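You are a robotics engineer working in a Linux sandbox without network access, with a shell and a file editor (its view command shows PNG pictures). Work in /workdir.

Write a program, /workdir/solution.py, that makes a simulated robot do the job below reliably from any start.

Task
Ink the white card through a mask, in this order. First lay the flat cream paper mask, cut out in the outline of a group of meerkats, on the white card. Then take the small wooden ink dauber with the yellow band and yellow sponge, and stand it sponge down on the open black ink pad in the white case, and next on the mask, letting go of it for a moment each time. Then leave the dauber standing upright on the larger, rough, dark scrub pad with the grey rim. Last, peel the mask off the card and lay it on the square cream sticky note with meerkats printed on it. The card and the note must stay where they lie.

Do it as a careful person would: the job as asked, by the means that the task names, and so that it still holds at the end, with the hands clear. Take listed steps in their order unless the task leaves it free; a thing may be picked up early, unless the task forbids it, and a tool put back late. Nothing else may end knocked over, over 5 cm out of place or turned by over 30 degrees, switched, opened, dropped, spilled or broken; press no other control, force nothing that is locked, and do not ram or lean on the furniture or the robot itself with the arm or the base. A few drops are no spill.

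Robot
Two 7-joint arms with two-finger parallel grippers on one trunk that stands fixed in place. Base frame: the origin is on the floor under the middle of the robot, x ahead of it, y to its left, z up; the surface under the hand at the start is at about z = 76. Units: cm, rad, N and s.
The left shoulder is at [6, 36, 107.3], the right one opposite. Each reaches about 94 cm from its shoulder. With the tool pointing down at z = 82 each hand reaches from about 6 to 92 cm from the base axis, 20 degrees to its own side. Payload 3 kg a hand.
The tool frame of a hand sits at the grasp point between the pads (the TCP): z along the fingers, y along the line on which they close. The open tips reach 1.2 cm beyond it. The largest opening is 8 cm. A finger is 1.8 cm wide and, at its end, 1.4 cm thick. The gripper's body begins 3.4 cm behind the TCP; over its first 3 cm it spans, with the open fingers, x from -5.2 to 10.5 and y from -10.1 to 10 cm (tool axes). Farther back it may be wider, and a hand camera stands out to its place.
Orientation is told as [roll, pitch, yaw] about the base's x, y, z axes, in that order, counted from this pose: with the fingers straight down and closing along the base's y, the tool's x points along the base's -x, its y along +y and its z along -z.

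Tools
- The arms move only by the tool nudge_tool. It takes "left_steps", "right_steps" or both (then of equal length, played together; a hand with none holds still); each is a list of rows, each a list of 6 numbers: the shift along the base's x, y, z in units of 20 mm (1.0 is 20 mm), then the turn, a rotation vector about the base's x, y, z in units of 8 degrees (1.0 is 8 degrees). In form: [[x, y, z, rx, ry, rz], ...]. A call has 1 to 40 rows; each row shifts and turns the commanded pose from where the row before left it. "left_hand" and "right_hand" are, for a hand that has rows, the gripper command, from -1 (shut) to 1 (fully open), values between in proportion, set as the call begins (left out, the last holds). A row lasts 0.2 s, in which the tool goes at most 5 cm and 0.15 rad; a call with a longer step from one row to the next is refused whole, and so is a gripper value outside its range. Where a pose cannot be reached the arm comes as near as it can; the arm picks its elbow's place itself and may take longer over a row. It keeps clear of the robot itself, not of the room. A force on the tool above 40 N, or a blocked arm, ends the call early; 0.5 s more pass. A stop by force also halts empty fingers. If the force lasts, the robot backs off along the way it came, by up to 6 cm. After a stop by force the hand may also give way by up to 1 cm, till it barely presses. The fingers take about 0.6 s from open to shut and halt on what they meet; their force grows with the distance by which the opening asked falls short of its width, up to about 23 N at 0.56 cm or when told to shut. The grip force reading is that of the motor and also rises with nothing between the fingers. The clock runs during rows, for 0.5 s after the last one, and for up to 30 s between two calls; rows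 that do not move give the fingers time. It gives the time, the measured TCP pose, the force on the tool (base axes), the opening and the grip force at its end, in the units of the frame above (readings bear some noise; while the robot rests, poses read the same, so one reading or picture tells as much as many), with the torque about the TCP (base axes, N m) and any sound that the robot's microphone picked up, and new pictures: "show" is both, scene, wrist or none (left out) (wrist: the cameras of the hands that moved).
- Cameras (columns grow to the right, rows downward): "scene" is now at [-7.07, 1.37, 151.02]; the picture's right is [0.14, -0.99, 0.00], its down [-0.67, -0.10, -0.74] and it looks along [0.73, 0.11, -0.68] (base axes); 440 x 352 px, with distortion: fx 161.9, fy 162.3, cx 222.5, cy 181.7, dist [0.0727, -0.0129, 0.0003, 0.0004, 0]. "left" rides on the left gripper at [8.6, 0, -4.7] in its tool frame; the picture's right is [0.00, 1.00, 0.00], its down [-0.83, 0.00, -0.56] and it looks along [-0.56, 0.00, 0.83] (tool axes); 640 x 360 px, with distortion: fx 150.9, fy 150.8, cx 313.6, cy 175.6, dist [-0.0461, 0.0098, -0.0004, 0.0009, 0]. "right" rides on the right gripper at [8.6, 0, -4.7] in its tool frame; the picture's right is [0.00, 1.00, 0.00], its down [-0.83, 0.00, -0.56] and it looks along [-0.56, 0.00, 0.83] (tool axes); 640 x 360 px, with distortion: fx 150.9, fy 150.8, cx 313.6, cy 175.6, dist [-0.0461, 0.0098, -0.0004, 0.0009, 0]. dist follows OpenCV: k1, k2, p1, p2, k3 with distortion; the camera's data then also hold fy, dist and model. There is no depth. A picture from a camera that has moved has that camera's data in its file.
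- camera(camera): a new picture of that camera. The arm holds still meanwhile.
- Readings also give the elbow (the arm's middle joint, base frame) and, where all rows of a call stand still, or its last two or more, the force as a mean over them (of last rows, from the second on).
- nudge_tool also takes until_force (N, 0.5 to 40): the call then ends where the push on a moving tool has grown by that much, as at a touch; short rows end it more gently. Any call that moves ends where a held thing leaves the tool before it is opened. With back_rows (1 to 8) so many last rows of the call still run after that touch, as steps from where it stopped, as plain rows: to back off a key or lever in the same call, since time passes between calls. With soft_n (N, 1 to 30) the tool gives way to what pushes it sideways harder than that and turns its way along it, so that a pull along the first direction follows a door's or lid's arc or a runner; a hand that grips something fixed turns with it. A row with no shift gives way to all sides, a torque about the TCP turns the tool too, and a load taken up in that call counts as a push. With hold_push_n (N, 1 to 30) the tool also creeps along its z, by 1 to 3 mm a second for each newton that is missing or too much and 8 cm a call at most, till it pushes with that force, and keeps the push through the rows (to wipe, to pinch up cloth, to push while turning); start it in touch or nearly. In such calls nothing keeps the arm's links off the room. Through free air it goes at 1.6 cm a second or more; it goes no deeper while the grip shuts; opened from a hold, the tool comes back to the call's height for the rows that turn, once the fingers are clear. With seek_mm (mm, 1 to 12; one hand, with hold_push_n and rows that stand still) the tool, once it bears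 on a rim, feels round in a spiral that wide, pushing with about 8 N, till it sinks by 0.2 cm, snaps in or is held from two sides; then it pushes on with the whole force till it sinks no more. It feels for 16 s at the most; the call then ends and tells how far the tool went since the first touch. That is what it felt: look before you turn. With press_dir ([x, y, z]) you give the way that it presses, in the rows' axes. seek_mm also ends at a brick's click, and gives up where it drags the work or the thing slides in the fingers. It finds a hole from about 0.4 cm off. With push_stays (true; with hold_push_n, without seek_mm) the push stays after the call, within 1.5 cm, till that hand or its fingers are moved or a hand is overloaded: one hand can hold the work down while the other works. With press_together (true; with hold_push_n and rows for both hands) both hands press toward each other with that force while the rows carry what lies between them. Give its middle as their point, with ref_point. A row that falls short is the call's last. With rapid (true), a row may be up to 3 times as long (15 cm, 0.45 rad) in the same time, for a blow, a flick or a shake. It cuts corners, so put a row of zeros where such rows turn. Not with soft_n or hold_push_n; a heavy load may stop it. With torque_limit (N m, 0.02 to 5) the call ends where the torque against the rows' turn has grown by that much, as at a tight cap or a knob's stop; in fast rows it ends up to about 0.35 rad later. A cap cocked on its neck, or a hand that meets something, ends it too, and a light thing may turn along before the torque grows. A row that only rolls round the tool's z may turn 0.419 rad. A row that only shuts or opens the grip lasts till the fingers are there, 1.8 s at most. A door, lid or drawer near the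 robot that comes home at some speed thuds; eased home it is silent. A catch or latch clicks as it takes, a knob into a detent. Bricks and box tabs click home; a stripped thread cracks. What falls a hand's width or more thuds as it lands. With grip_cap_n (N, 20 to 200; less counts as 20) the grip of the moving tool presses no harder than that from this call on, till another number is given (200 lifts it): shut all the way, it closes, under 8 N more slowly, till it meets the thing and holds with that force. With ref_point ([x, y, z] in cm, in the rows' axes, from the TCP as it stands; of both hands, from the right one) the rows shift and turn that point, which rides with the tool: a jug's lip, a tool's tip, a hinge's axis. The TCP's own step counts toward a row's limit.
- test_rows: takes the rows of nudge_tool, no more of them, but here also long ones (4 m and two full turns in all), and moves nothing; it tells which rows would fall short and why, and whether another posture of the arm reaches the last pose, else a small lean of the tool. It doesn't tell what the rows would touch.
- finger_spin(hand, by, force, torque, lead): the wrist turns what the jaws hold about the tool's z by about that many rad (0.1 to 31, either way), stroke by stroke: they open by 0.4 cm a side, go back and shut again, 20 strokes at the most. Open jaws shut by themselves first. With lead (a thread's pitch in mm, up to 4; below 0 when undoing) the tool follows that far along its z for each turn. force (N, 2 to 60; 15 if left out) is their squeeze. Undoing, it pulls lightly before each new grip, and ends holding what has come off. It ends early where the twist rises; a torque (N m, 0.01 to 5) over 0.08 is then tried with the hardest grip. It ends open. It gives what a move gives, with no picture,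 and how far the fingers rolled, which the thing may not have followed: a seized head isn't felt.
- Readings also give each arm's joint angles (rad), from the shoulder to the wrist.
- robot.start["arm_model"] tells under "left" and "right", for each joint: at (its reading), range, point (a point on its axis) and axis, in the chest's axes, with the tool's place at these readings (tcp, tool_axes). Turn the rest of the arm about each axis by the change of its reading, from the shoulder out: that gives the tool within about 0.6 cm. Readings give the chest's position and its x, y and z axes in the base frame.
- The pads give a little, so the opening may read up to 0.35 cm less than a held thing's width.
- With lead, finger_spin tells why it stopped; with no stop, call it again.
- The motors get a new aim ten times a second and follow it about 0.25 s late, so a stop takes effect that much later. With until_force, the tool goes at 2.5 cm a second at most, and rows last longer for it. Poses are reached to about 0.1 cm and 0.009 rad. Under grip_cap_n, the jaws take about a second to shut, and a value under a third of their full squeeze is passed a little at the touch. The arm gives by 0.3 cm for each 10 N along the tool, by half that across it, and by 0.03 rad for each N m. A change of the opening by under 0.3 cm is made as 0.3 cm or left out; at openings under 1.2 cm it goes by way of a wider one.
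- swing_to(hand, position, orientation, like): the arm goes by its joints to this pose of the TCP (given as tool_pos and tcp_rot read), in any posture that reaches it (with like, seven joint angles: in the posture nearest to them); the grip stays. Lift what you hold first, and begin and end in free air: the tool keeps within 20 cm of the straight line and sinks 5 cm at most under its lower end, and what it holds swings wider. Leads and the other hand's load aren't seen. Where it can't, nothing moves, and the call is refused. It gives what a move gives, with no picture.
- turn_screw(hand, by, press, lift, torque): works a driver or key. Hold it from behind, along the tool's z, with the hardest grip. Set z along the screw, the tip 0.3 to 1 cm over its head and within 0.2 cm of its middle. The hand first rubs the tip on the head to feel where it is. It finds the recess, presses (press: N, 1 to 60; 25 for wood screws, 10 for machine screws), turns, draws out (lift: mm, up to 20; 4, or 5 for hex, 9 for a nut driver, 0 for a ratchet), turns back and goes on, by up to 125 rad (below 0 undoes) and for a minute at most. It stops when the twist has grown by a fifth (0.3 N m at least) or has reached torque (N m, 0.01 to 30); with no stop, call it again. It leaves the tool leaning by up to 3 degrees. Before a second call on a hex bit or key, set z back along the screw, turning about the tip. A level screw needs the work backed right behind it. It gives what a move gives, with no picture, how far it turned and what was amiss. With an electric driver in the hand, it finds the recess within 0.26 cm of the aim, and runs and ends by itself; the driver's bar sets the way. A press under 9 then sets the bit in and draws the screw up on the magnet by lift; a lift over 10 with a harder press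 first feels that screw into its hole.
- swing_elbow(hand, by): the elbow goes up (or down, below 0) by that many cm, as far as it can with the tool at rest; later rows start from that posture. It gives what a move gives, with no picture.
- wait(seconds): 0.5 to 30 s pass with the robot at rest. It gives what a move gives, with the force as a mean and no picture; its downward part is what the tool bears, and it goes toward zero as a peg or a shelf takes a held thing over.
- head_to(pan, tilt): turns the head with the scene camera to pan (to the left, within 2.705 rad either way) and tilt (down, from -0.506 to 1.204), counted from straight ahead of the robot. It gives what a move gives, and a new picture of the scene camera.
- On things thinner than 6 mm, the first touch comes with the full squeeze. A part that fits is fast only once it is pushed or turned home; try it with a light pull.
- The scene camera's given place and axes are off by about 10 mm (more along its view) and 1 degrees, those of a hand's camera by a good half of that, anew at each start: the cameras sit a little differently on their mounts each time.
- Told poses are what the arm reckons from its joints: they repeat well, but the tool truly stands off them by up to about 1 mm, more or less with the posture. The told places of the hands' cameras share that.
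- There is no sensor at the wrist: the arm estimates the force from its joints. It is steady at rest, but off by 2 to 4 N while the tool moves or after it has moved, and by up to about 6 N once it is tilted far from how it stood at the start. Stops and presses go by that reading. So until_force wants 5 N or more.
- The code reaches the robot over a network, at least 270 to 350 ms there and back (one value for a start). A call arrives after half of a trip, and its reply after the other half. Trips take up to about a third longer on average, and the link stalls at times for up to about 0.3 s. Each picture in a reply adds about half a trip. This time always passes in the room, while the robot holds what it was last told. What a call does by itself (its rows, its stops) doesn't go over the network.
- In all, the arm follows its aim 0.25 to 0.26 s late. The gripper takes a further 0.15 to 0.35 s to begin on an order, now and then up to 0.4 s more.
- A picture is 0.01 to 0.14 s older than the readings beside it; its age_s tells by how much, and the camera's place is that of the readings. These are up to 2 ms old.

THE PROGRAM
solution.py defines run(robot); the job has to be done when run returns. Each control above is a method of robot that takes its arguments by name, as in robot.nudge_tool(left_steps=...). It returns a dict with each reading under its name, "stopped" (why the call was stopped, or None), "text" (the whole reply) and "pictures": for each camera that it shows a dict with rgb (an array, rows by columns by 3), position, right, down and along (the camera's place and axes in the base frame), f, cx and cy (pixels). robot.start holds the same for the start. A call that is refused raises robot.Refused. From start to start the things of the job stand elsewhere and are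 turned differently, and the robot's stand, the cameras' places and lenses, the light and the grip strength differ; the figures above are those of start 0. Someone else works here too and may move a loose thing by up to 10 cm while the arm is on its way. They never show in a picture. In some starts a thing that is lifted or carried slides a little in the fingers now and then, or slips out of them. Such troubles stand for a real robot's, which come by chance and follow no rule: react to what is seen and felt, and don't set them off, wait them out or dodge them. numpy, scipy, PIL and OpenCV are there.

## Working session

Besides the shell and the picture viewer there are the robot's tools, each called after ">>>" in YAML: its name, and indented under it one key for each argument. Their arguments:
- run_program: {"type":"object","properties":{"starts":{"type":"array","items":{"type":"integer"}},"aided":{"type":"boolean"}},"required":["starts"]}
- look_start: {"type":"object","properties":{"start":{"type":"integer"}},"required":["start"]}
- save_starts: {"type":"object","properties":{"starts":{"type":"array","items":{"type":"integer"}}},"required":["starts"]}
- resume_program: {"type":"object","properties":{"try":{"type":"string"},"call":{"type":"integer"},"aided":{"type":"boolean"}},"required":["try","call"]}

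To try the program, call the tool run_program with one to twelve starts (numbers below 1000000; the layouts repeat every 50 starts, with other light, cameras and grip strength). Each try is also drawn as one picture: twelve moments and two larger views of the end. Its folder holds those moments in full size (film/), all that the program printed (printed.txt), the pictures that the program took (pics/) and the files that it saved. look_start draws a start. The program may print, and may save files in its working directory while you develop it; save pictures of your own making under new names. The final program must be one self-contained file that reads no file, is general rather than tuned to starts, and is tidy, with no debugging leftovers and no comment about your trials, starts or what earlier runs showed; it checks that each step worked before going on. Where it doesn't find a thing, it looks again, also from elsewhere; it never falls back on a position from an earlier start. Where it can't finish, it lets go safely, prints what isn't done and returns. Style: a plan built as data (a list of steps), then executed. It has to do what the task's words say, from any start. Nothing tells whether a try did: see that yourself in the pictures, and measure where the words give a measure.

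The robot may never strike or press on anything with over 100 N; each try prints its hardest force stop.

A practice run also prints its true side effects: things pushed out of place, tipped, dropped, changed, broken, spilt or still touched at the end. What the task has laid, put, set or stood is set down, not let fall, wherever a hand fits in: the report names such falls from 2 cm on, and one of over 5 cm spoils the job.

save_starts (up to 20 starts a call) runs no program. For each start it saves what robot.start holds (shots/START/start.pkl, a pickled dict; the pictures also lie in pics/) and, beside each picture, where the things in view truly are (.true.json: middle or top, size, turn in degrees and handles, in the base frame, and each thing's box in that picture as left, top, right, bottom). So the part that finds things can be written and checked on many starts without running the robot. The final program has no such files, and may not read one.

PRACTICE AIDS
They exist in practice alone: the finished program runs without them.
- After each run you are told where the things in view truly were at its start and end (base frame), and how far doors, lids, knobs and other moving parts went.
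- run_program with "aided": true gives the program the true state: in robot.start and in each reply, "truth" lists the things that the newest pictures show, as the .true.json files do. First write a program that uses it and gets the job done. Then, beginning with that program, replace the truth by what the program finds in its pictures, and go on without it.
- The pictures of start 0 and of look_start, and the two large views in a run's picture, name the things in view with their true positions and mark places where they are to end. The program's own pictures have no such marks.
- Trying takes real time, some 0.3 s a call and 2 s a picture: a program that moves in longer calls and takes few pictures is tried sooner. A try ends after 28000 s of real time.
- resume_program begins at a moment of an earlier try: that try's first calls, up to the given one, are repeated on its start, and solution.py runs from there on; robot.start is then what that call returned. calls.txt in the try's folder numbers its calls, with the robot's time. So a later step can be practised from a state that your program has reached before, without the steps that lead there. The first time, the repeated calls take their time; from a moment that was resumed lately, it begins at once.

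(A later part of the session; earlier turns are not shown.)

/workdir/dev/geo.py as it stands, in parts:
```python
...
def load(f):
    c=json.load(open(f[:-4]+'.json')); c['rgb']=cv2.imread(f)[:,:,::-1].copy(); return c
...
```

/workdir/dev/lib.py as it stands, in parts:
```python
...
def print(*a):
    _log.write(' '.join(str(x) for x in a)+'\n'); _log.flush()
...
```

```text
truly, at the start (base frame, cm): flat meerkat mask middle [41.4, -5.0, 76.0], its own corners [[40.0, -1.6, 76.0], [40.0, -8.4, 76.0], [43.9, -6.2, 76.0], [44.1, -5.1, 76.0]], 100% lying open; white stamped card middle [55.9, 0.5, 76.3], its own corners [[50.8, 6.9, 76.3], [50.8, -5.8, 76.3], [61.0, -5.8, 76.3], [61.0, 6.9, 76.3]], 100% lying open; yellow ink dauber middle [38.1, -44.3, 78.5], turned 93.0 degrees; black ink pad middle [69.3, -21.2, 77.7], turned -84.0 degrees; stamp scrub pad middle [31.5, 13.2, 76.7], turned -21.0 degrees; stamped sticky note middle [53.8, -14.3, 76.5], its own corners [[50.0, -10.5, 76.3], [50.0, -18.1, 76.3], [57.6, -18.1, 76.8], [57.5, -10.5, 76.8]], 100% lying open; lid of the red ink pad middle [64.7, -50.0, 77.7], turned to -0.0 degrees (shut 0.0, open 170.0); red ink pad middle [65.0, -50.0, 76.7], turned -90.0 degrees; cream card middle [51.5, -51.0, 76.0], its own corners [[47.5, -46.0, 76.0], [48.1, -56.4, 76.0], [55.5, -56.1, 76.0], [54.9, -45.6, 76.0]], 100% lying open; meerkat stamp middle [69.1, 4.4, 78.3], turned -87.0 degrees; ink pad lid middle [69.3, -21.2, 76.7], turned -84.0 degrees; large acrylic block middle [69.8, 3.9, 77.1], turned -86.0 degrees; grid paper pad middle [61.7, -7.1, 76.1], turned -90.0 degrees; wooden sun stamp middle [82.5, -47.0, 77.2], turned -86.0 degrees; lid of the blue ink pad middle [64.7, -65.0, 77.7], turned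 to -0.0 degrees (shut 0.0, open 170.0); blue card middle [51.0, -65.0, 76.0], its own corners [[47.7, -59.5, 76.0], [46.9, -70.0, 76.0], [54.3, -70.5, 76.0], [55.0, -60.0, 76.0]], 100% lying open
truly, at the end (base frame, cm): flat meerkat mask middle [41.4, -5.0, 76.0], its own corners [[40.0, -1.6, 76.0], [40.0, -8.4, 76.0], [43.9, -6.2, 76.0], [44.1, -5.1, 76.0]], 100% lying open; white stamped card middle [55.9, 0.5, 76.3], its own corners [[50.8, 6.9, 76.3], [50.8, -5.8, 76.3], [61.0, -5.8, 76.3], [61.0, 6.9, 76.3]], 100% lying open; yellow ink dauber middle [38.1, -44.3, 78.5], turned 93.0 degrees; black ink pad middle [69.3, -21.2, 77.7], turned -84.0 degrees; stamp scrub pad middle [31.5, 13.2, 76.7], turned -21.0 degrees; stamped sticky note middle [53.8, -14.3, 76.5], its own corners [[50.0, -10.5, 76.3], [50.0, -18.1, 76.3], [57.6, -18.1, 76.8], [57.5, -10.5, 76.8]], 100% lying open; ink pad lid middle [69.3, -21.2, 76.7], turned -84.0 degrees; cream card middle [51.5, -51.0, 76.0], its own corners [[47.5, -46.0, 76.0], [48.1, -56.4, 76.0], [55.5, -56.1, 76.0], [54.9, -45.6, 76.0]], 100% lying open; lid of the red ink pad middle [64.7, -50.0, 77.7], turned to -0.0 degrees (shut 0.0, open 170.0); red ink pad middle [65.0, -50.0, 76.7], turned -90.0 degrees; grid paper pad middle [61.7, -7.1, 76.1], turned -90.0 degrees; meerkat stamp middle [69.1, 4.4, 78.3], turned -87.0 degrees; large acrylic block middle [69.8, 3.9, 77.1], turned -86.0 degrees; blue card middle [51.0, -65.0, 76.0], its own corners [[47.7, -59.5, 76.0], [46.9, -70.0, 76.0], [54.3, -70.5, 76.0], [55.0, -60.0, 76.0]], 100% lying open; wooden sun stamp middle [82.5, -47.0, 77.2], turned -86.0 degrees; lid of the blue ink pad middle [64.7, -65.0, 77.7], turned to -0.0 degrees (shut 0.0, open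 170.0)
truly, parts that move: lid of the red ink pad turns from 0 (shut) to 170 (open) degrees: -0 at the start, -0 to -0 on the way, -0 at the end; lid of the blue ink pad turns from 0 (shut) to 170 (open) degrees: -0 at the start, -0 to -0 on the way, -0 at the end

start 9: the program ran to its end; ended at 42 s after 16 calls; force stops 0; side effects: none; picture: runs/025_start9/film.png
truly, at the start (base frame, cm): flat meerkat mask middle [41.4, 0.0, 76.0], its own corners [[40.0, 3.4, 76.0], [40.0, -3.4, 76.0], [43.9, -1.2, 76.0], [44.1, -0.1, 76.0]], 100% lying open; white stamped card middle [55.9, 5.5, 76.3], its own corners [[50.8, 11.9, 76.3], [50.8, -0.8, 76.3], [61.0, -0.8, 76.3], [61.0, 11.9, 76.3]], 100% lying open; yellow ink dauber middle [34.4, -9.3, 78.5], turned 40.0 degrees; black ink pad middle [69.3, -16.2, 77.7], turned -84.0 degrees; stamp scrub pad middle [54.2, 28.6, 76.7], turned -114.0 degrees; stamped sticky note middle [53.8, -9.3, 76.5], its own corners [[50.0, -5.5, 76.3], [50.0, -13.1, 76.3], [57.6, -13.1, 76.8], [57.5, -5.5, 76.8]], 100% lying open; ink pad lid middle [69.3, -16.2, 76.7], turned -84.0 degrees; grid paper pad middle [61.7, -2.1, 76.1], turned -90.0 degrees; blue cap middle [71.0, 43.0, 77.6], turned -90.0 degrees; meerkat stamp middle [69.1, 9.4, 78.3], turned -87.0 degrees; blue ink cube middle [71.0, 43.0, 76.8], turned -90.0 degrees; large acrylic block middle [69.8, 8.9, 77.1], turned -86.0 degrees; red cap middle [69.0, 50.0, 77.6], turned -90.0 degrees; lid of the red ink pad middle [64.7, -45.0, 77.7], turned to -0.0 degrees (shut 0.0, open 170.0); cream card middle [51.5, -46.0, 76.0], its own corners [[47.5, -41.0, 76.0], [48.1, -51.4, 76.0], [55.5, -51.1, 76.0], [54.9, -40.6, 76.0]], 100%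 lying open; red ink cube middle [69.0, 50.0, 76.8], turned -90.0 degrees
truly, at the end (base frame, cm): flat meerkat mask middle [41.4, 0.0, 76.0], its own corners [[40.0, 3.4, 76.0], [40.0, -3.4, 76.0], [43.9, -1.2, 76.0], [44.1, -0.1, 76.0]], 100% lying open; white stamped card middle [55.9, 5.5, 76.3], its own corners [[50.8, 11.9, 76.3], [50.8, -0.8, 76.3], [61.0, -0.8, 76.3], [61.0, 11.9, 76.3]], 100% lying open; yellow ink dauber middle [34.4, -9.3, 78.5], turned 40.0 degrees; black ink pad middle [69.3, -16.2, 77.7], turned -84.0 degrees; stamp scrub pad middle [54.2, 28.6, 76.7], turned -114.0 degrees; stamped sticky note middle [53.8, -9.3, 76.5], its own corners [[50.0, -5.5, 76.3], [50.0, -13.1, 76.3], [57.6, -13.1, 76.8], [57.5, -5.5, 76.8]], 100% lying open; blue cap middle [71.0, 43.0, 77.6], turned -90.0 degrees; blue ink cube middle [71.0, 43.0, 76.8], turned -90.0 degrees; meerkat stamp middle [69.1, 9.4, 78.3], turned -87.0 degrees; cream card middle [51.5, -46.0, 76.0], its own corners [[47.5, -41.0, 76.0], [48.1, -51.4, 76.0], [55.5, -51.1, 76.0], [54.9, -40.6, 76.0]], 100% lying open; large acrylic block middle [69.8, 8.9, 77.1], turned -86.0 degrees; red cap middle [69.0, 50.0, 77.6], turned -90.0 degrees; red ink cube middle [69.0, 50.0, 76.8], turned -90.0 degrees; lid of the red ink pad middle [64.7, -45.0, 77.7], turned to -0.0 degrees (shut 0.0, open 170.0); red ink pad middle [65.0, -45.0, 76.7], turned -90.0 degrees; ink pad lid middle [69.3, -16.2, 76.7], turned -84.0 degrees
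truly, parts that move: lid of the red ink pad turns from 0 (shut) to 170 (open) degrees: -0 at the start, -0 to -0 on the way, -0 at the end; lid of the blue ink pad turns from 0 (shut) to 170 (open) degrees: -0 at the start, -0 to -0 on the way, -0 at the end

start 13: the program ran to its end; ended at 42 s after 16 calls; force stops 0; side effects: none; picture: runs/025_start13/film.png
truly, at the start (base frame, cm): flat meerkat mask middle [46.4, 0.0, 76.0], its own corners [[45.0, 3.4, 76.0], [45.0, -3.4, 76.0], [48.9, -1.2, 76.0], [49.1, -0.1, 76.0]], 100% lying open; white stamped card middle [60.9, 5.6, 76.3], its own corners [[55.8, 11.9, 76.3], [55.8, -0.8, 76.3], [66.0, -0.8, 76.3], [66.0, 11.9, 76.3]], 100% lying open; yellow ink dauber middle [25.4, -13.6, 78.5], turned -64.0 degrees; black ink pad middle [74.3, -16.2, 77.7], turned -84.0 degrees; stamp scrub pad middle [57.4, 29.6, 76.7], turned -178.0 degrees; stamped sticky note middle [58.8, -9.3, 76.5], its own corners [[55.0, -5.5, 76.3], [55.0, -13.1, 76.3], [62.6, -13.0, 76.8], [62.5, -5.4, 76.8]], 100% lying open; meerkat stamp middle [74.1, 9.4, 78.3], turned -87.0 degrees; large acrylic block middle [74.8, 8.9, 77.1], turned -86.0 degrees; blue cap middle [76.0, 43.0, 77.6], turned -90.0 degrees; grid paper pad middle [66.7, -2.1, 76.1], turned -90.0 degrees; blue ink cube middle [76.0, 43.0, 76.8], turned -90.0 degrees; ink pad lid middle [74.3, -16.2, 76.7], turned -84.0 degrees; small acrylic block middle [92.0, 20.0, 76.8], turned -95.0 degrees; red cap middle [74.0, 50.0, 77.6], turned -90.0 degrees; cream card middle [56.5, -46.0, 76.0], its own corners [[52.5, -41.0, 76.0], [53.1, -51.4, 76.0], [60.5, -51.0, 76.0], [59.9, -40.6, 76.0]], 100% lying open; red ink cube middle [74.0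, 50.0, 76.8], turned -90.0 degrees
truly, at the end (base frame, cm): flat meerkat mask middle [46.4, 0.0, 76.0], its own corners [[45.0, 3.4, 76.0], [45.0, -3.4, 76.0], [48.9, -1.2, 76.0], [49.1, -0.1, 76.0]], 100% lying open; white stamped card middle [60.9, 5.6, 76.3], its own corners [[55.8, 11.9, 76.3], [55.8, -0.8, 76.3], [66.0, -0.8, 76.3], [66.0, 11.9, 76.3]], 100% lying open; yellow ink dauber middle [25.4, -13.6, 78.5], turned -64.0 degrees; black ink pad middle [74.3, -16.2, 77.7], turned -84.0 degrees; stamp scrub pad middle [57.4, 29.6, 76.7], turned -178.0 degrees; stamped sticky note middle [58.8, -9.3, 76.5], its own corners [[55.0, -5.5, 76.3], [55.0, -13.1, 76.3], [62.6, -13.0, 76.8], [62.5, -5.4, 76.8]], 100% lying open; blue cap middle [76.0, 43.0, 77.6], turned -90.0 degrees; blue ink cube middle [76.0, 43.0, 76.8], turned -90.0 degrees; meerkat stamp middle [74.1, 9.4, 78.3], turned -87.0 degrees; cream card middle [56.5, -46.0, 76.0], its own corners [[52.5, -41.0, 76.0], [53.1, -51.4, 76.0], [60.5, -51.0, 76.0], [59.9, -40.6, 76.0]], 100% lying open; red cap middle [74.0, 50.0, 77.6], turned -90.0 degrees; red ink cube middle [74.0, 50.0, 76.8], turned -90.0 degrees; large acrylic block middle [74.8, 8.9, 77.1], turned -86.0 degrees; lid of the red ink pad middle [69.7, -45.0, 77.7], turned to -0.0 degrees (shut 0.0, open 170.0); red ink pad middle [70.0, -45.0, 76.7], turned -90.0 degrees; ink pad lid middle [74.3, -16.2, 76.7], turned -84.0 degrees
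truly, parts that move: lid of the red ink pad turns from 0 (shut) to 170 (open) degrees: -0 at the start, -0 to -0 on the way, -0 at the end; lid of the blue ink pad turns from 0 (shut) to 170 (open) degrees: -0 at the start, -0 to -0 on the way, -0 at the end

start 6: the program ran to its end; ended at 43 s after 16 calls; force stops 0; side effects: none; picture: runs/025_start6/film.png
truly, at the start (base frame, cm): flat meerkat mask middle [41.4, 0.0, 76.0], its own corners [[40.0, 3.4, 76.0], [40.0, -3.4, 76.0], [43.9, -1.2, 76.0], [44.1, -0.1, 76.0]], 100% lying open; white stamped card middle [55.9, 5.6, 76.3], its own corners [[50.8, 11.9, 76.3], [50.8, -0.8, 76.3], [61.0, -0.8, 76.3], [61.0, 11.9, 76.3]], 100% lying open; yellow ink dauber middle [33.5, 6.6, 78.5], turned -94.0 degrees; black ink pad middle [69.3, -16.2, 77.7], turned -84.0 degrees; stamp scrub pad middle [43.1, 42.2, 76.7], turned -157.0 degrees; stamped sticky note middle [53.8, -9.3, 76.5], its own corners [[50.0, -5.5, 76.3], [50.0, -13.1, 76.3], [57.6, -13.0, 76.8], [57.5, -5.4, 76.8]], 100% lying open; ink pad lid middle [69.3, -16.2, 76.7], turned -84.0 degrees; lid of the red ink pad middle [64.7, -45.0, 77.7], turned to -0.0 degrees (shut 0.0, open 170.0); red ink pad middle [65.0, -45.0, 76.7], turned -90.0 degrees; wooden sun stamp middle [82.5, -42.0, 77.2], turned -86.0 degrees; birthday cling stamp middle [87.5, -23.0, 76.2], turned -88.0 degrees; grid paper pad middle [61.7, -2.1, 76.1], turned -90.0 degrees; cream card middle [51.5, -46.0, 76.0], its own corners [[47.5, -41.0, 76.0], [48.1, -51.4, 76.0], [55.5, -51.0, 76.0], [54.9, -40.6, 76.0]], 100% lying open; star cling stamp middle [87.6, -13.5, 76.2], turned -100.0 degrees; meerkat stamp middle [69.1, 9.4, 78.3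], turned -87.0 degrees; blue cap middle [71.0, 43.0, 77.6], turned -90.0 degrees
truly, at the end (base frame, cm): flat meerkat mask middle [41.4, 0.0, 76.0], its own corners [[40.0, 3.4, 76.0], [40.0, -3.4, 76.0], [43.9, -1.2, 76.0], [44.1, -0.1, 76.0]], 100% lying open; white stamped card middle [55.9, 5.6, 76.3], its own corners [[50.8, 11.9, 76.3], [50.8, -0.8, 76.3], [61.0, -0.8, 76.3], [61.0, 11.9, 76.3]], 100% lying open; yellow ink dauber middle [33.5, 6.6, 78.5], turned -94.0 degrees; black ink pad middle [69.3, -16.2, 77.7], turned -84.0 degrees; stamp scrub pad middle [43.1, 42.2, 76.7], turned -157.0 degrees; stamped sticky note middle [53.8, -9.3, 76.5], its own corners [[50.0, -5.5, 76.3], [50.0, -13.1, 76.3], [57.6, -13.0, 76.8], [57.5, -5.4, 76.8]], 100% lying open; disc magnet middle [51.3, 63.6, 77.4], turned -90.0 degrees; disc magnet middle [54.0, 63.6, 77.4], turned -90.0 degrees; cream card middle [51.5, -46.0, 76.0], its own corners [[47.5, -41.0, 76.0], [48.1, -51.4, 76.0], [55.5, -51.0, 76.0], [54.9, -40.6, 76.0]], 100% lying open; red cap middle [69.0, 50.0, 77.6], turned -90.0 degrees; red ink cube middle [69.0, 50.0, 76.8], turned -90.0 degrees; blue cap middle [71.0, 43.0, 77.6], turned -90.0 degrees; lid of the red ink pad middle [64.7, -45.0, 77.7], turned to -0.0 degrees (shut 0.0, open 170.0); blue ink cube middle [71.0, 43.0, 76.8], turned -90.0 degrees; red ink pad middle [65.0, -45.0, 76.7], turned -90.0 degrees; ink pad lid middle [69.3, -16.2, 76.7], turned -84.0 degrees
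truly, parts that move: lid of the red ink pad turns from 0 (shut) to 170 (open) degrees: -0 at the start, -0 to -0 on the way, -0 at the end; lid of the blue ink pad turns from 0 (shut) to 170 (open) degrees: -0 at the start, -0 to -0 on the way, -0 at the end

start 0: the program ran to its end; ended at 42 s after 16 calls; force stops 0; side effects: none; picture: runs/025_start0/film.png
truly, at the start (base frame, cm): flat meerkat mask middle [51.4, -10.0, 76.0], its own corners [[50.0, -6.6, 76.0], [50.0, -13.4, 76.0], [53.9, -11.2, 76.0], [54.1, -10.1, 76.0]], 100% lying open; white stamped card middle [65.9, -4.5, 76.3], its own corners [[60.8, 1.9, 76.3], [60.8, -10.8, 76.3], [71.0, -10.8, 76.3], [71.0, 1.9, 76.3]], 100% lying open; yellow ink dauber middle [63.8, -45.7, 78.5], turned -142.0 degrees; black ink pad middle [79.3, -26.2, 77.7], turned -84.0 degrees; stamp scrub pad middle [36.5, 32.1, 76.7], turned 49.0 degrees; stamped sticky note middle [63.8, -19.3, 76.5], its own corners [[60.0, -15.5, 76.3], [60.0, -23.1, 76.3], [67.6, -23.1, 76.8], [67.5, -15.5, 76.8]], 100% lying open; cream card middle [61.5, -56.0, 76.0], its own corners [[57.5, -51.0, 76.0], [58.1, -61.4, 76.0], [65.5, -61.1, 76.0], [64.9, -50.6, 76.0]], 100% lying open; ink pad lid middle [79.3, -26.2, 76.7], turned -84.0 degrees; lid of the red ink pad middle [74.7, -55.0, 77.7], turned to -0.0 degrees (shut 0.0, open 170.0); meerkat stamp middle [79.1, -0.6, 78.3], turned -87.0 degrees; grid paper pad middle [71.7, -12.1, 76.1], turned -90.0 degrees; red ink pad middle [75.0, -55.0, 76.7], turned -90.0 degrees; large acrylic block middle [79.8, -1.1, 77.1], turned -86.0 degrees; blue card middle [61.0, -70.0, 76.0], its own corners [[57.7, -64.5, 76.0], [56.9, -75.0, 76.0], [64.3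, -75.5, 76.0], [65.0, -65.0, 76.0]], 100% lying open; blue cap middle [81.0, 33.0, 77.6], turned -90.0 degrees; blue ink cube middle [81.0, 33.0, 76.8], turned -90.0 degrees
truly, at the end (base frame, cm): flat meerkat mask middle [51.4, -10.0, 76.0], its own corners [[50.0, -6.6, 76.0], [50.0, -13.4, 76.0], [53.9, -11.2, 76.0], [54.1, -10.1, 76.0]], 100% lying open; white stamped card middle [65.9, -4.5, 76.3], its own corners [[60.8, 1.9, 76.3], [60.8, -10.8, 76.3], [71.0, -10.8, 76.3], [71.0, 1.9, 76.3]], 100% lying open; yellow ink dauber middle [63.8, -45.7, 78.5], turned -142.0 degrees; black ink pad middle [79.3, -26.2, 77.7], turned -84.0 degrees; stamp scrub pad middle [36.5, 32.1, 76.7], turned 49.0 degrees; stamped sticky note middle [63.8, -19.3, 76.5], its own corners [[60.0, -15.5, 76.3], [60.0, -23.1, 76.3], [67.6, -23.1, 76.8], [67.5, -15.5, 76.8]], 100% lying open; disc magnet middle [61.3, 53.6, 77.4], turned -90.0 degrees; grid paper pad middle [71.7, -12.1, 76.1], turned -90.0 degrees; cream card middle [61.5, -56.0, 76.0], its own corners [[57.5, -51.0, 76.0], [58.1, -61.4, 76.0], [65.5, -61.1, 76.0], [64.9, -50.6, 76.0]], 100% lying open; disc magnet middle [64.0, 53.6, 77.4], turned -90.0 degrees; ink pad lid middle [79.3, -26.2, 76.7], turned -84.0 degrees; lid of the red ink pad middle [74.7, -55.0, 77.7], turned to -0.0 degrees (shut 0.0, open 170.0); red ink pad middle [75.0, -55.0, 76.7], turned -90.0 degrees; red cap middle [79.0, 40.0, 77.6], turned -90.0 degrees; red ink cube middle [79.0, 40.0, 76.8], turned -90.0 degrees
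truly, parts that move: lid of the red ink pad turns from 0 (shut) to 170 (open) degrees: -0 at the start, -0 to -0 on the way, -0 at the end; lid of the blue ink pad turns from 0 (shut) to 170 (open) degrees: -0 at the start, -0 to -0 on the way, -0 at the end
```

```bash
cd /workdir; cat > dev/data.py <<'E'
import pickle,glob,numpy as np,cv2
STARTS=[2,5,22,27,33,26,14,38,9,13,6,0]
def recs(s): return pickle.load(open(f'/workdir/runs/025_start{s}/rec.pkl','rb'))
def rec(s,tag,cam=None): return [r for r in recs(s) if r['tag']==tag and (cam is None or r['cam']==cam)][0]
def mont(ims,cols,out='/workdir/pics/m.png',sc=1,labels=None):
    ims=[np.clip(i,0,255).astype(np.uint8) for i in ims]
    ims=[cv2.cvtColor(i,cv2.COLOR_GRAY2RGB) if i.ndim==2 else i for i in ims]
    if sc!=1: ims=[cv2.resize(i,None,fx=sc,fy=sc,interpolation=cv2.INTER_CUBIC if sc>1 else cv2.INTER_AREA) for i in ims]
    H=max(i.shape[0] for i in ims);W=max(i.shape[1] for i in ims)
    M=np.zeros(((len(ims)+cols-1)//cols*H,cols*W,3),np.uint8)
    for k,i in enumerate(ims):
        i=np.ascontiguousarray(i)
        if labels: cv2.putText(i,str(labels[k]),(3,13),0,0.45,(255,0,255),1)
        M[k//cols*H:k//cols*H+i.shape[0],k%cols*W:k%cols*W+i.shape[1]]=i
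    cv2.imwrite(out,M[:,:,::-1])
E
cd dev; python3 -c "
from data import *
R=recs(27); print([(r['tag'],r['cam'],r['w']) for r in R]); print({k:(v if k!='rgb' else v.dtype) for k,v in R[3]['pic'].items()})
R=[r for r in R if r['tag']!='start']
mont([r['pic']['rgb'] for r in R],3,labels=[r['tag'] for r in R])"
```

```text
[('start', 'right', 8.0), ('start', 'left', 8.0), ('L1', 'left', 8.0), ('L1w', 'left', 4.0), ('R1', 'right', 8.0), ('R1w', 'right', 4.0), ('R2', 'right', 8.0), ('ink', 'right', 8.0), ('daub1', 'right', 8.0), ('daub2', 'right', 5.0), ('mask1', 'right', 4.72), ('mask2', 'right', 4.72), ('card', 'right', 4.72), ('note', 'right', 4.72), ('scrub', 'left', 8.0)]
{'position': array([ 29.51,  30.06, 104.7 ]), 'right': array([-1.e-04,  1.e+00,  5.e-04]), 'down': array([ 8.265e-01, -2.000e-04,  5.629e-01]), 'along': array([ 5.629e-01,  4.000e-04, -8.265e-01]), 'f': 150.9, 'cx': 313.6, 'cy': 175.6, 'fy': 150.8, 'dist': array([-0.0461,  0.0098, -0.0004,  0.0009,  0.    ]), 'model': 'radial', 'age_s': 0.045, 'rgb': dtype('uint8')}
```

View /workdir/pics/m.png

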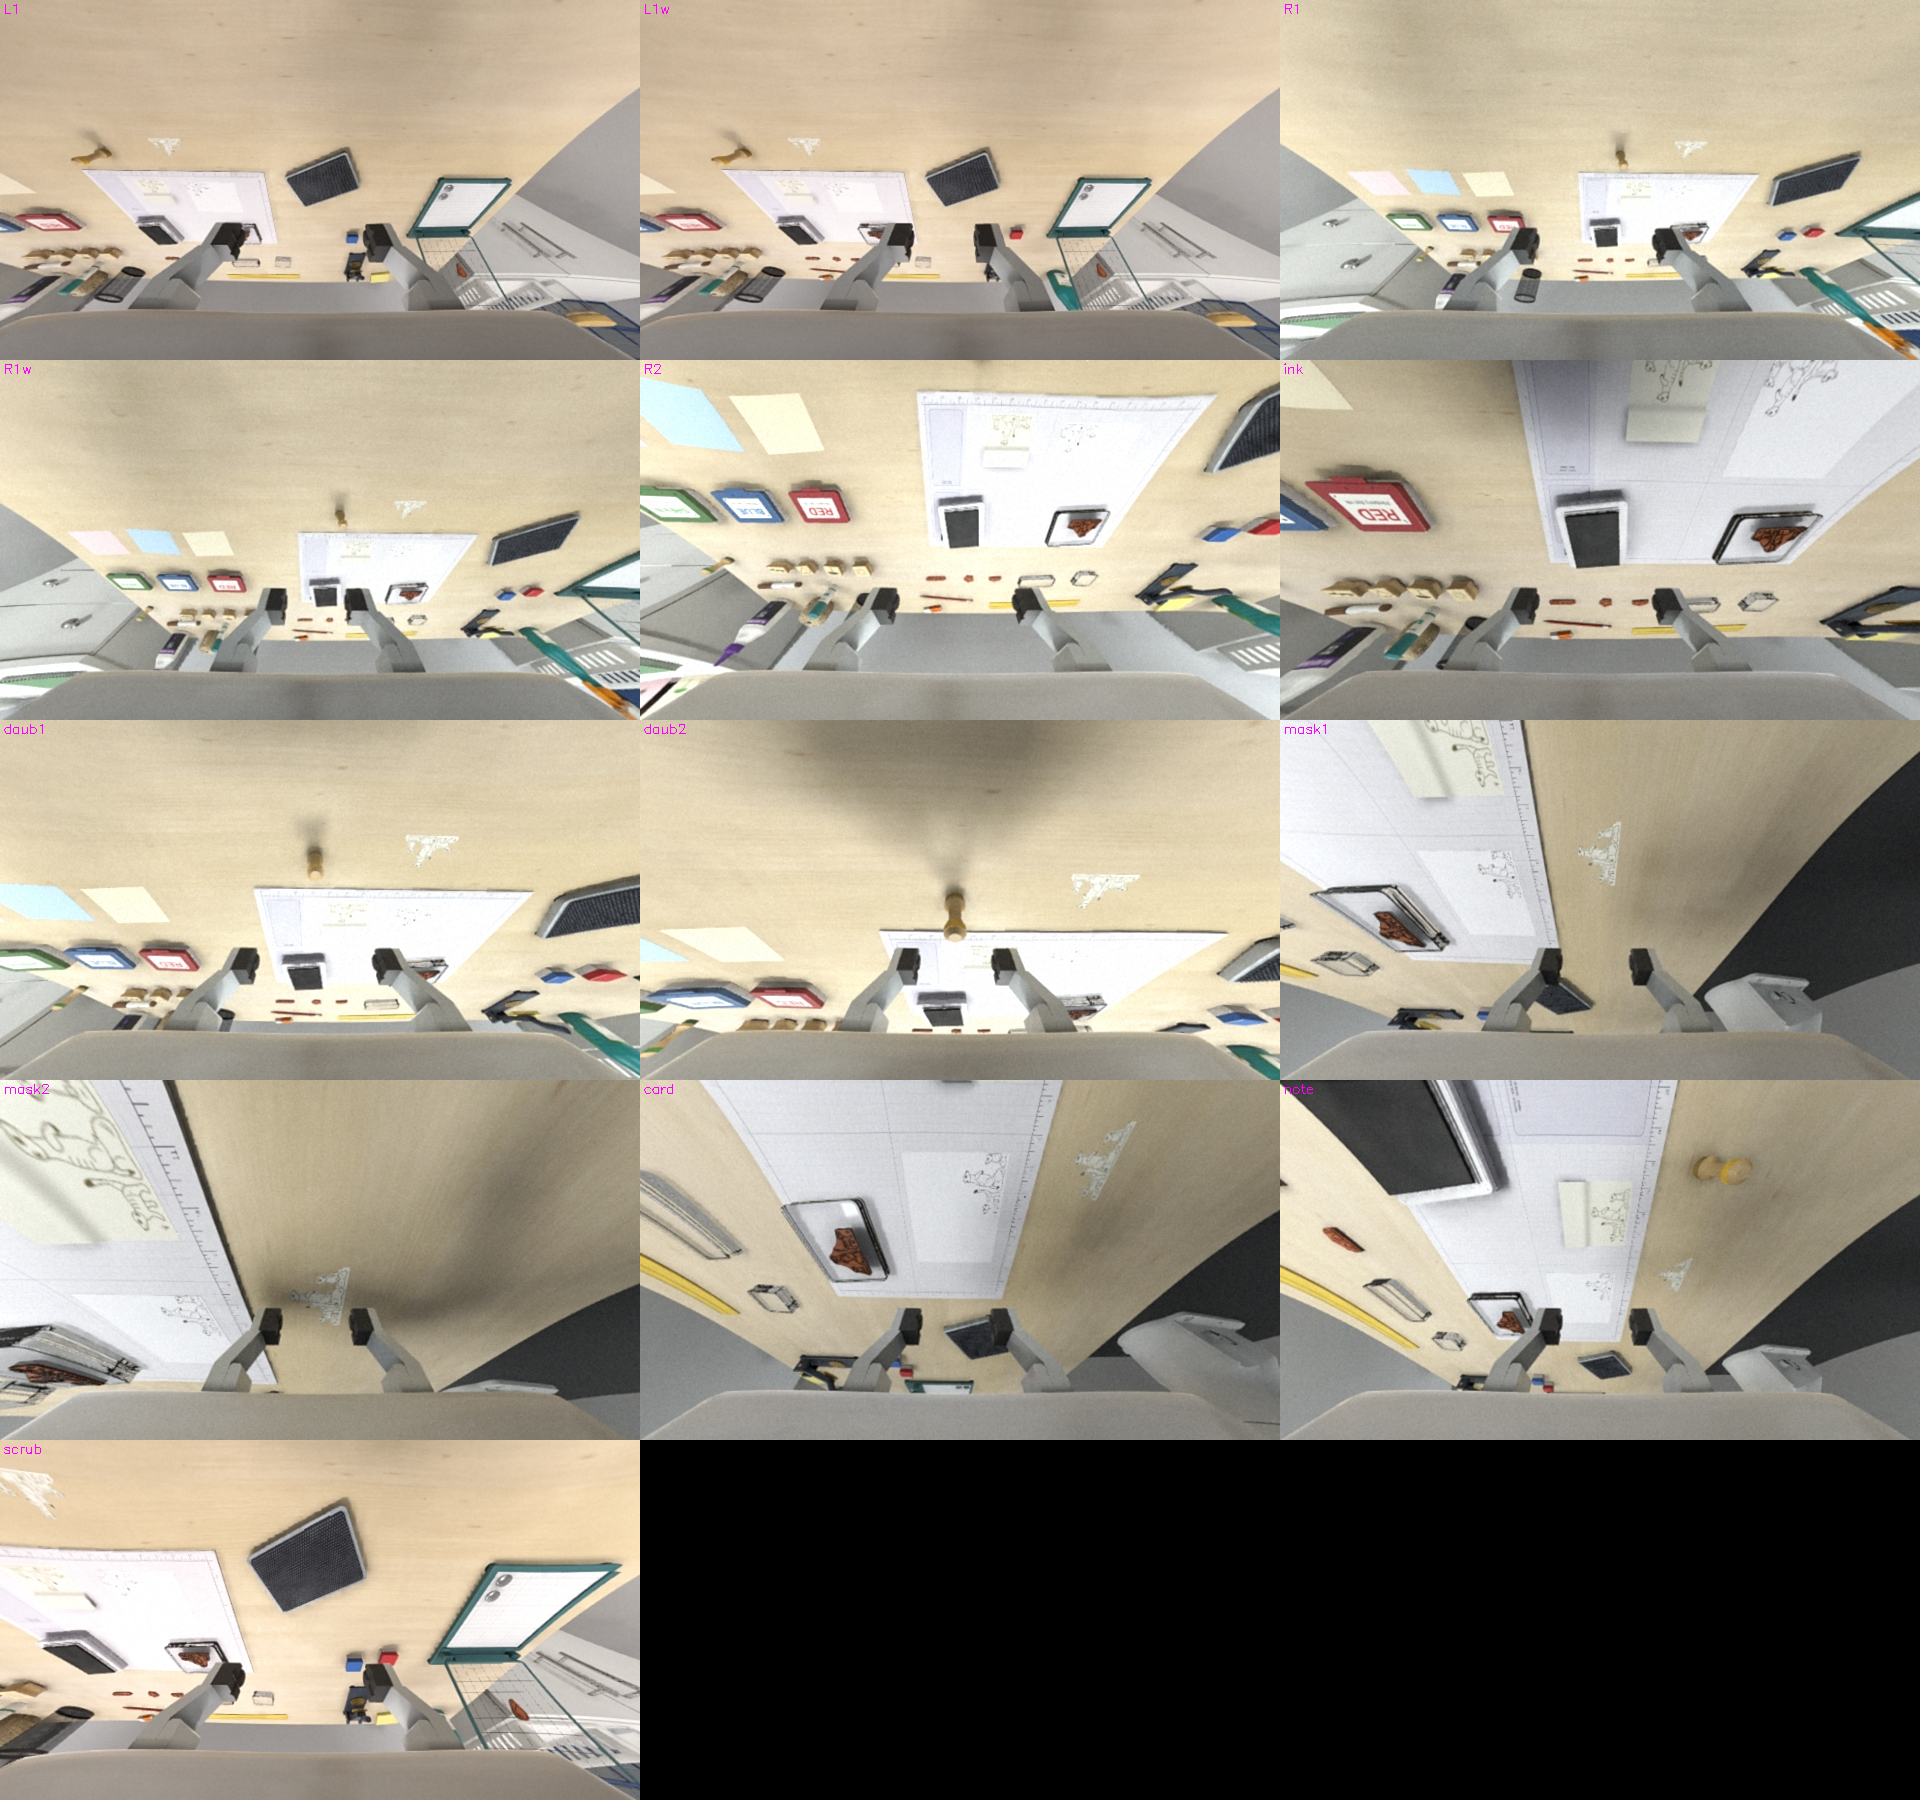

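```bash
cd /workdir/dev; python3 -c "
from data import *
ims=[];L=[]
for s in [5,2,22,33,14,9]:
    im=rec(s,'mask2')['pic']['rgb'][200:280,240:390].astype(float); im=255*(im/255)**0.6
    ims.append(im); L.append(s)
mont(ims,2,sc=6,labels=L)"
```

```text
(no output)
```

View /workdir/pics/m.png

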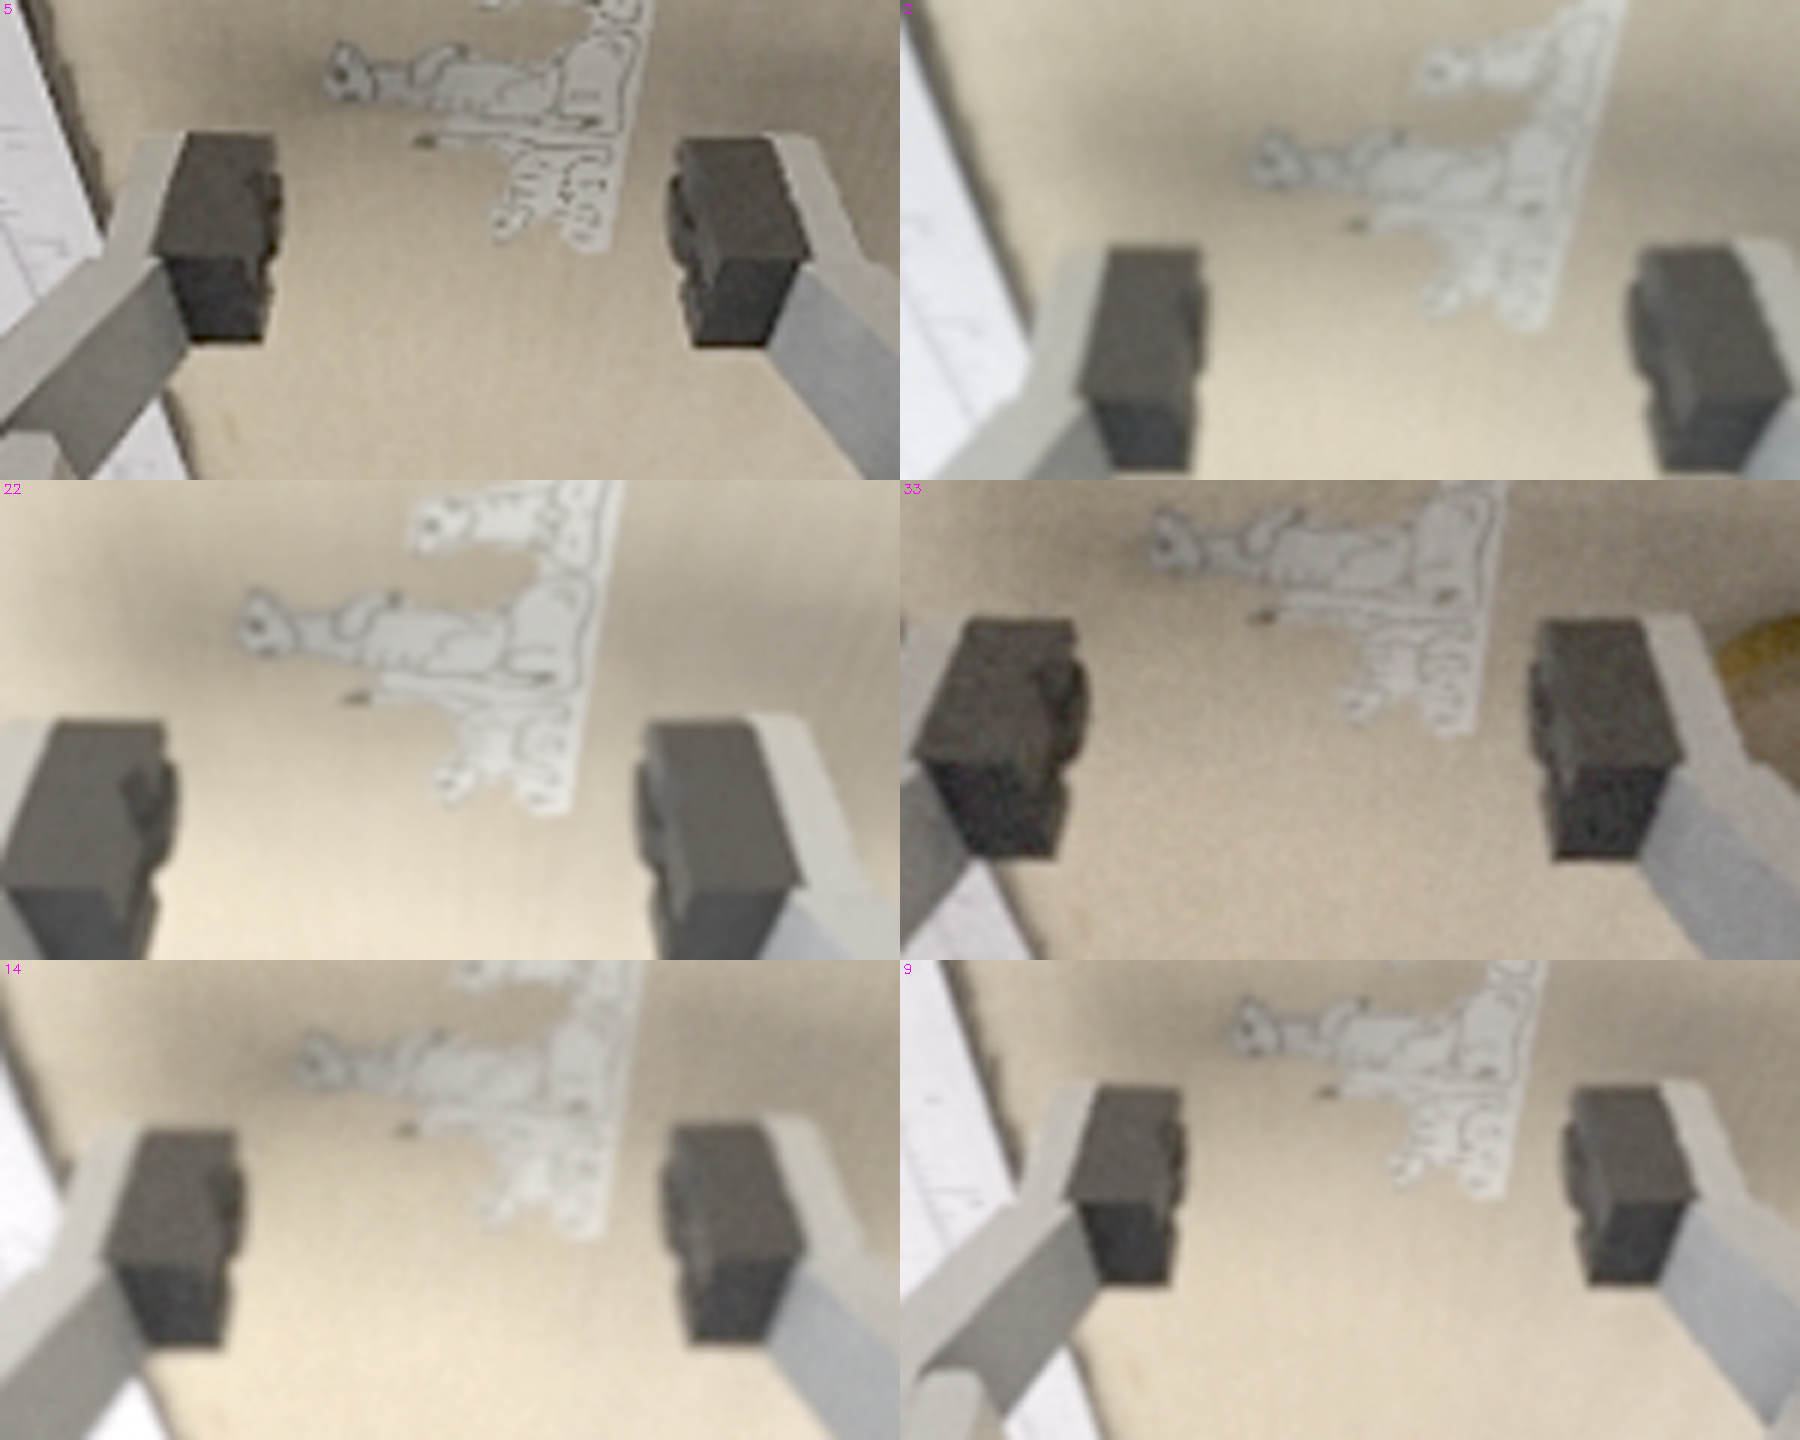

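```bash
cd /workdir/dev; cat > v0.py <<'E'
import math, numpy as np, cv2
from scipy import ndimage, optimize
from scipy.spatial.transform import Rotation
DOWN=np.diag([-1.0,1.0,-1.0])
def rot(r): return Rotation.from_euler('xyz',r).as_matrix()@DOWN
class View:
    def __init__(s,pic,pos,R,fix=None):
        s.rgb=pic['rgb'].astype(np.float32); s.K=np.array([[pic['f'],0,pic['cx']],[0,pic['fy'],pic['cy']],[0,0,1]]); s.dist=np.array(pic['dist'],float)
        s.tcp=np.array(pos,float); s.tool=R
        s.eye0=np.array(pic['position'],float); s.axes0=np.array([pic['right'],pic['down'],pic['along']],float)
        s.correct(np.zeros(6) if fix is None else fix)
    def correct(s,fix):
        s.eye=s.eye0+s.tool@fix[:3]; s.axes=Rotation.from_rotvec(fix[3:]).as_matrix()@s.axes0
    def project(s,P):
        c=(np.asarray(P,float)-s.eye)@s.axes.T; z=np.maximum(c[...,2],1e-3)
        x,y=c[...,0]/z,c[...,1]/z; k1,k2,p1,p2,k3=s.dist; r2=np.minimum(x*x+y*y,9); k=1+r2*(k1+r2*(k2+r2*k3))
        return np.stack([s.K[0,0]*(x*k+2*p1*x*y+p2*(r2+2*x*x))+s.K[0,2],s.K[1,1]*(y*k+p1*(r2+2*y*y)+2*p2*x*y)+s.K[1,2]],-1)
    def sample(s,P,img=None):
        uv=s.project(P).astype(np.float32)
        return cv2.remap(s.rgb if img is None else img,uv[...,0],uv[...,1],cv2.INTER_CUBIC)
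    def top(s,c,half,res,z):
        a=np.arange(-half,half+res/2,res); X,Y=np.meshgrid(c[0]+a,c[1]+a,indexing='ij')
        return s.sample(np.stack([X,Y,np.full_like(X,z)],-1))
def mk(r,fix=None): return View(r['pic'],r['pos'],rot(r['rot']),fix)
def cross(p,i,step):
    # sub-pixel place where profile p leaves the dark pad, walking from i
    n=len(p); j=i
    g=np.gradient(p)*step
    idx=np.arange(max(i-4,1),min(i+5,n-1)); j=idx[np.argmax(g[idx])]
    lo,hi=p[j-3*step],p[j+3*step]; mid=(lo+hi)/2
    k=np.arange(j-3*step,j+4*step,step); q=np.maximum.accumulate(p[k])
    return float(np.interp(mid,q,k)),hi/max(lo,1)
def pads(v,w,gamma=1.0):
    g=v.rgb.mean(2); out=[]
    ref=np.percentile(g[195:275,230:400],60)
    lab,n=ndimage.label(ndimage.binary_opening(cv2.GaussianBlur(g,(0,0),0.8)<0.45*ref,np.ones((7,7))))
    G=255*(g/255)**gamma
    for side in (-1,1):
        u0,v0=v.project(v.tcp+v.tool@[0,side*(w/2+0.5),0.2])
        best=None
        for k,sl in enumerate(ndimage.find_objects(lab),1):
            vv,uu=np.nonzero(lab[sl]==k); vv=vv+sl[0].start; uu=uu+sl[1].start
            d=math.hypot(uu.mean()-u0,vv.mean()-v0)
            if 300<len(uu)<1500 and d<28 and (best is None or d<best[0]): best=(d,uu,vv)
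        if best is None: return None
        _,uu,vv=best; inner=uu.max() if side<0 else uu.min(); t,b=vv.min(),vv.max(); h=b-t
        cols=slice(*sorted((inner+side*int(0.14*h),inner+side*int(0.34*h))))
        prof=G[:,cols].mean(1)
        top,c1=cross(prof,t,-1); bot,c2=cross(prof,b,1)
        rows=slice(int(round(top+0.27*h)),int(round(top+0.47*h))+1)
        ui,c3=cross(G[rows].mean(0),inner,-side)
        out.append([ui,top,bot,min(c1,c2,c3)])
    return np.array(out)
E
python3 -c "
from data import *; from v0 import *
np.set_printoptions(precision=2,suppress=True,linewidth=150)
for s in [5,2,22,33]:
    for r in recs(s):
        if r['tag'] in('R1','R2','ink','daub1','daub2','mask2'):
            p=pads(mk(r),r['w']); print(s,r['tag'],r['w'],None if p is None else p.ravel())
ims=[]
for s in [5,2,22,33,14,27]:
  for tag in ('mask1','mask2'):
    r=rec(s,tag); v=mk(r); t=v.top(r['truth']['flat meerkat mask']['centre'],5,0.04,76.0)
    ch=np.log((t[...,2]+3)/(t[...,0]+3)); ch-=np.median(ch)
    ims+= [t,100+ch*700]
mont(ims,8)
"
```

```text
5 R1 8.0 [264.49 221.55 250.88   1.67 372.9  222.44 255.33   2.61]
5 R2 8.0 [264.28 221.55 250.15   1.54 373.02 222.43 255.32   2.65]
5 ink 8.0 [264.47 221.52 256.49   2.36 372.99 222.42 253.9    2.36]
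5 daub1 8.0 [264.51 221.54 251.07   1.7  373.14 222.45 252.06   3.24]
5 daub2 4.99 [284.55 221.6  257.25   2.16 353.14 222.38 244.     1.  ]
5 mask2 4.7 [286.61 221.71 257.16   2.43 350.73 222.48 257.66   2.33]
2 R1 8.0 [267.24 240.35 273.51   1.81 384.18 240.56 271.92   1.81]
2 R2 8.0 [267.03 240.36 268.77   1.2  384.24 240.56 276.56   1.59]
2 ink 8.0 [267.15 240.24 277.55   1.5  384.25 240.41 275.91   2.24]
2 daub1 8.0 [267.07 240.31 273.53   1.68 384.4  240.55 275.72   1.85]
2 daub2 5.01 [288.56 240.59 265.83   2.28 362.77 240.81 263.39   1.21]
2 mask2 4.71 [290.89 240.47 278.84   2.95 360.62 240.47 279.09   2.78]
22 R1 8.02 [243.12 239.04 282.09   1.33 371.36 239.25 277.22   2.36]
22 R2 8.02 [243.4  239.06 277.37   2.01 371.16 239.31 277.32   2.39]
22 ink 8.02 [243.28 239.01 280.31   1.59 371.14 239.27 278.08   2.54]
22 daub1 8.02 None
22 daub2 5.02 [266.73 239.54 282.58   1.38 347.66 239.53 271.56   1.43]
22 mask2 4.71 [269.33 239.44 282.43   2.98 345.23 239.51 282.6    2.59]
33 R1 8.01 [246.06 222.3  262.14   2.07 369.63 222.57 257.34   2.28]
33 R2 8.01 [245.97 222.33 256.46   1.92 369.51 222.51 256.98   2.35]
33 ink 8.01 [246.08 222.31 262.21   2.17 369.63 222.6  257.37   2.36]
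33 daub1 8.01 [246.05 222.39 257.82   2.17 369.5  222.52 257.53   2.48]
33 daub2 4.99 [268.42 222.62 256.1    1.79 346.95 222.67 251.1    1.01]
33 mask2 4.71 [271.06 222.57 262.92   2.68 344.13 222.62 263.31   2.89]<string>:12: RuntimeWarning: invalid value encountered in log
/workdir/dev/data.py:6: RuntimeWarning: invalid value encountered in cast
  ims=[np.clip(i,0,255).astype(np.uint8) for i in ims]
```

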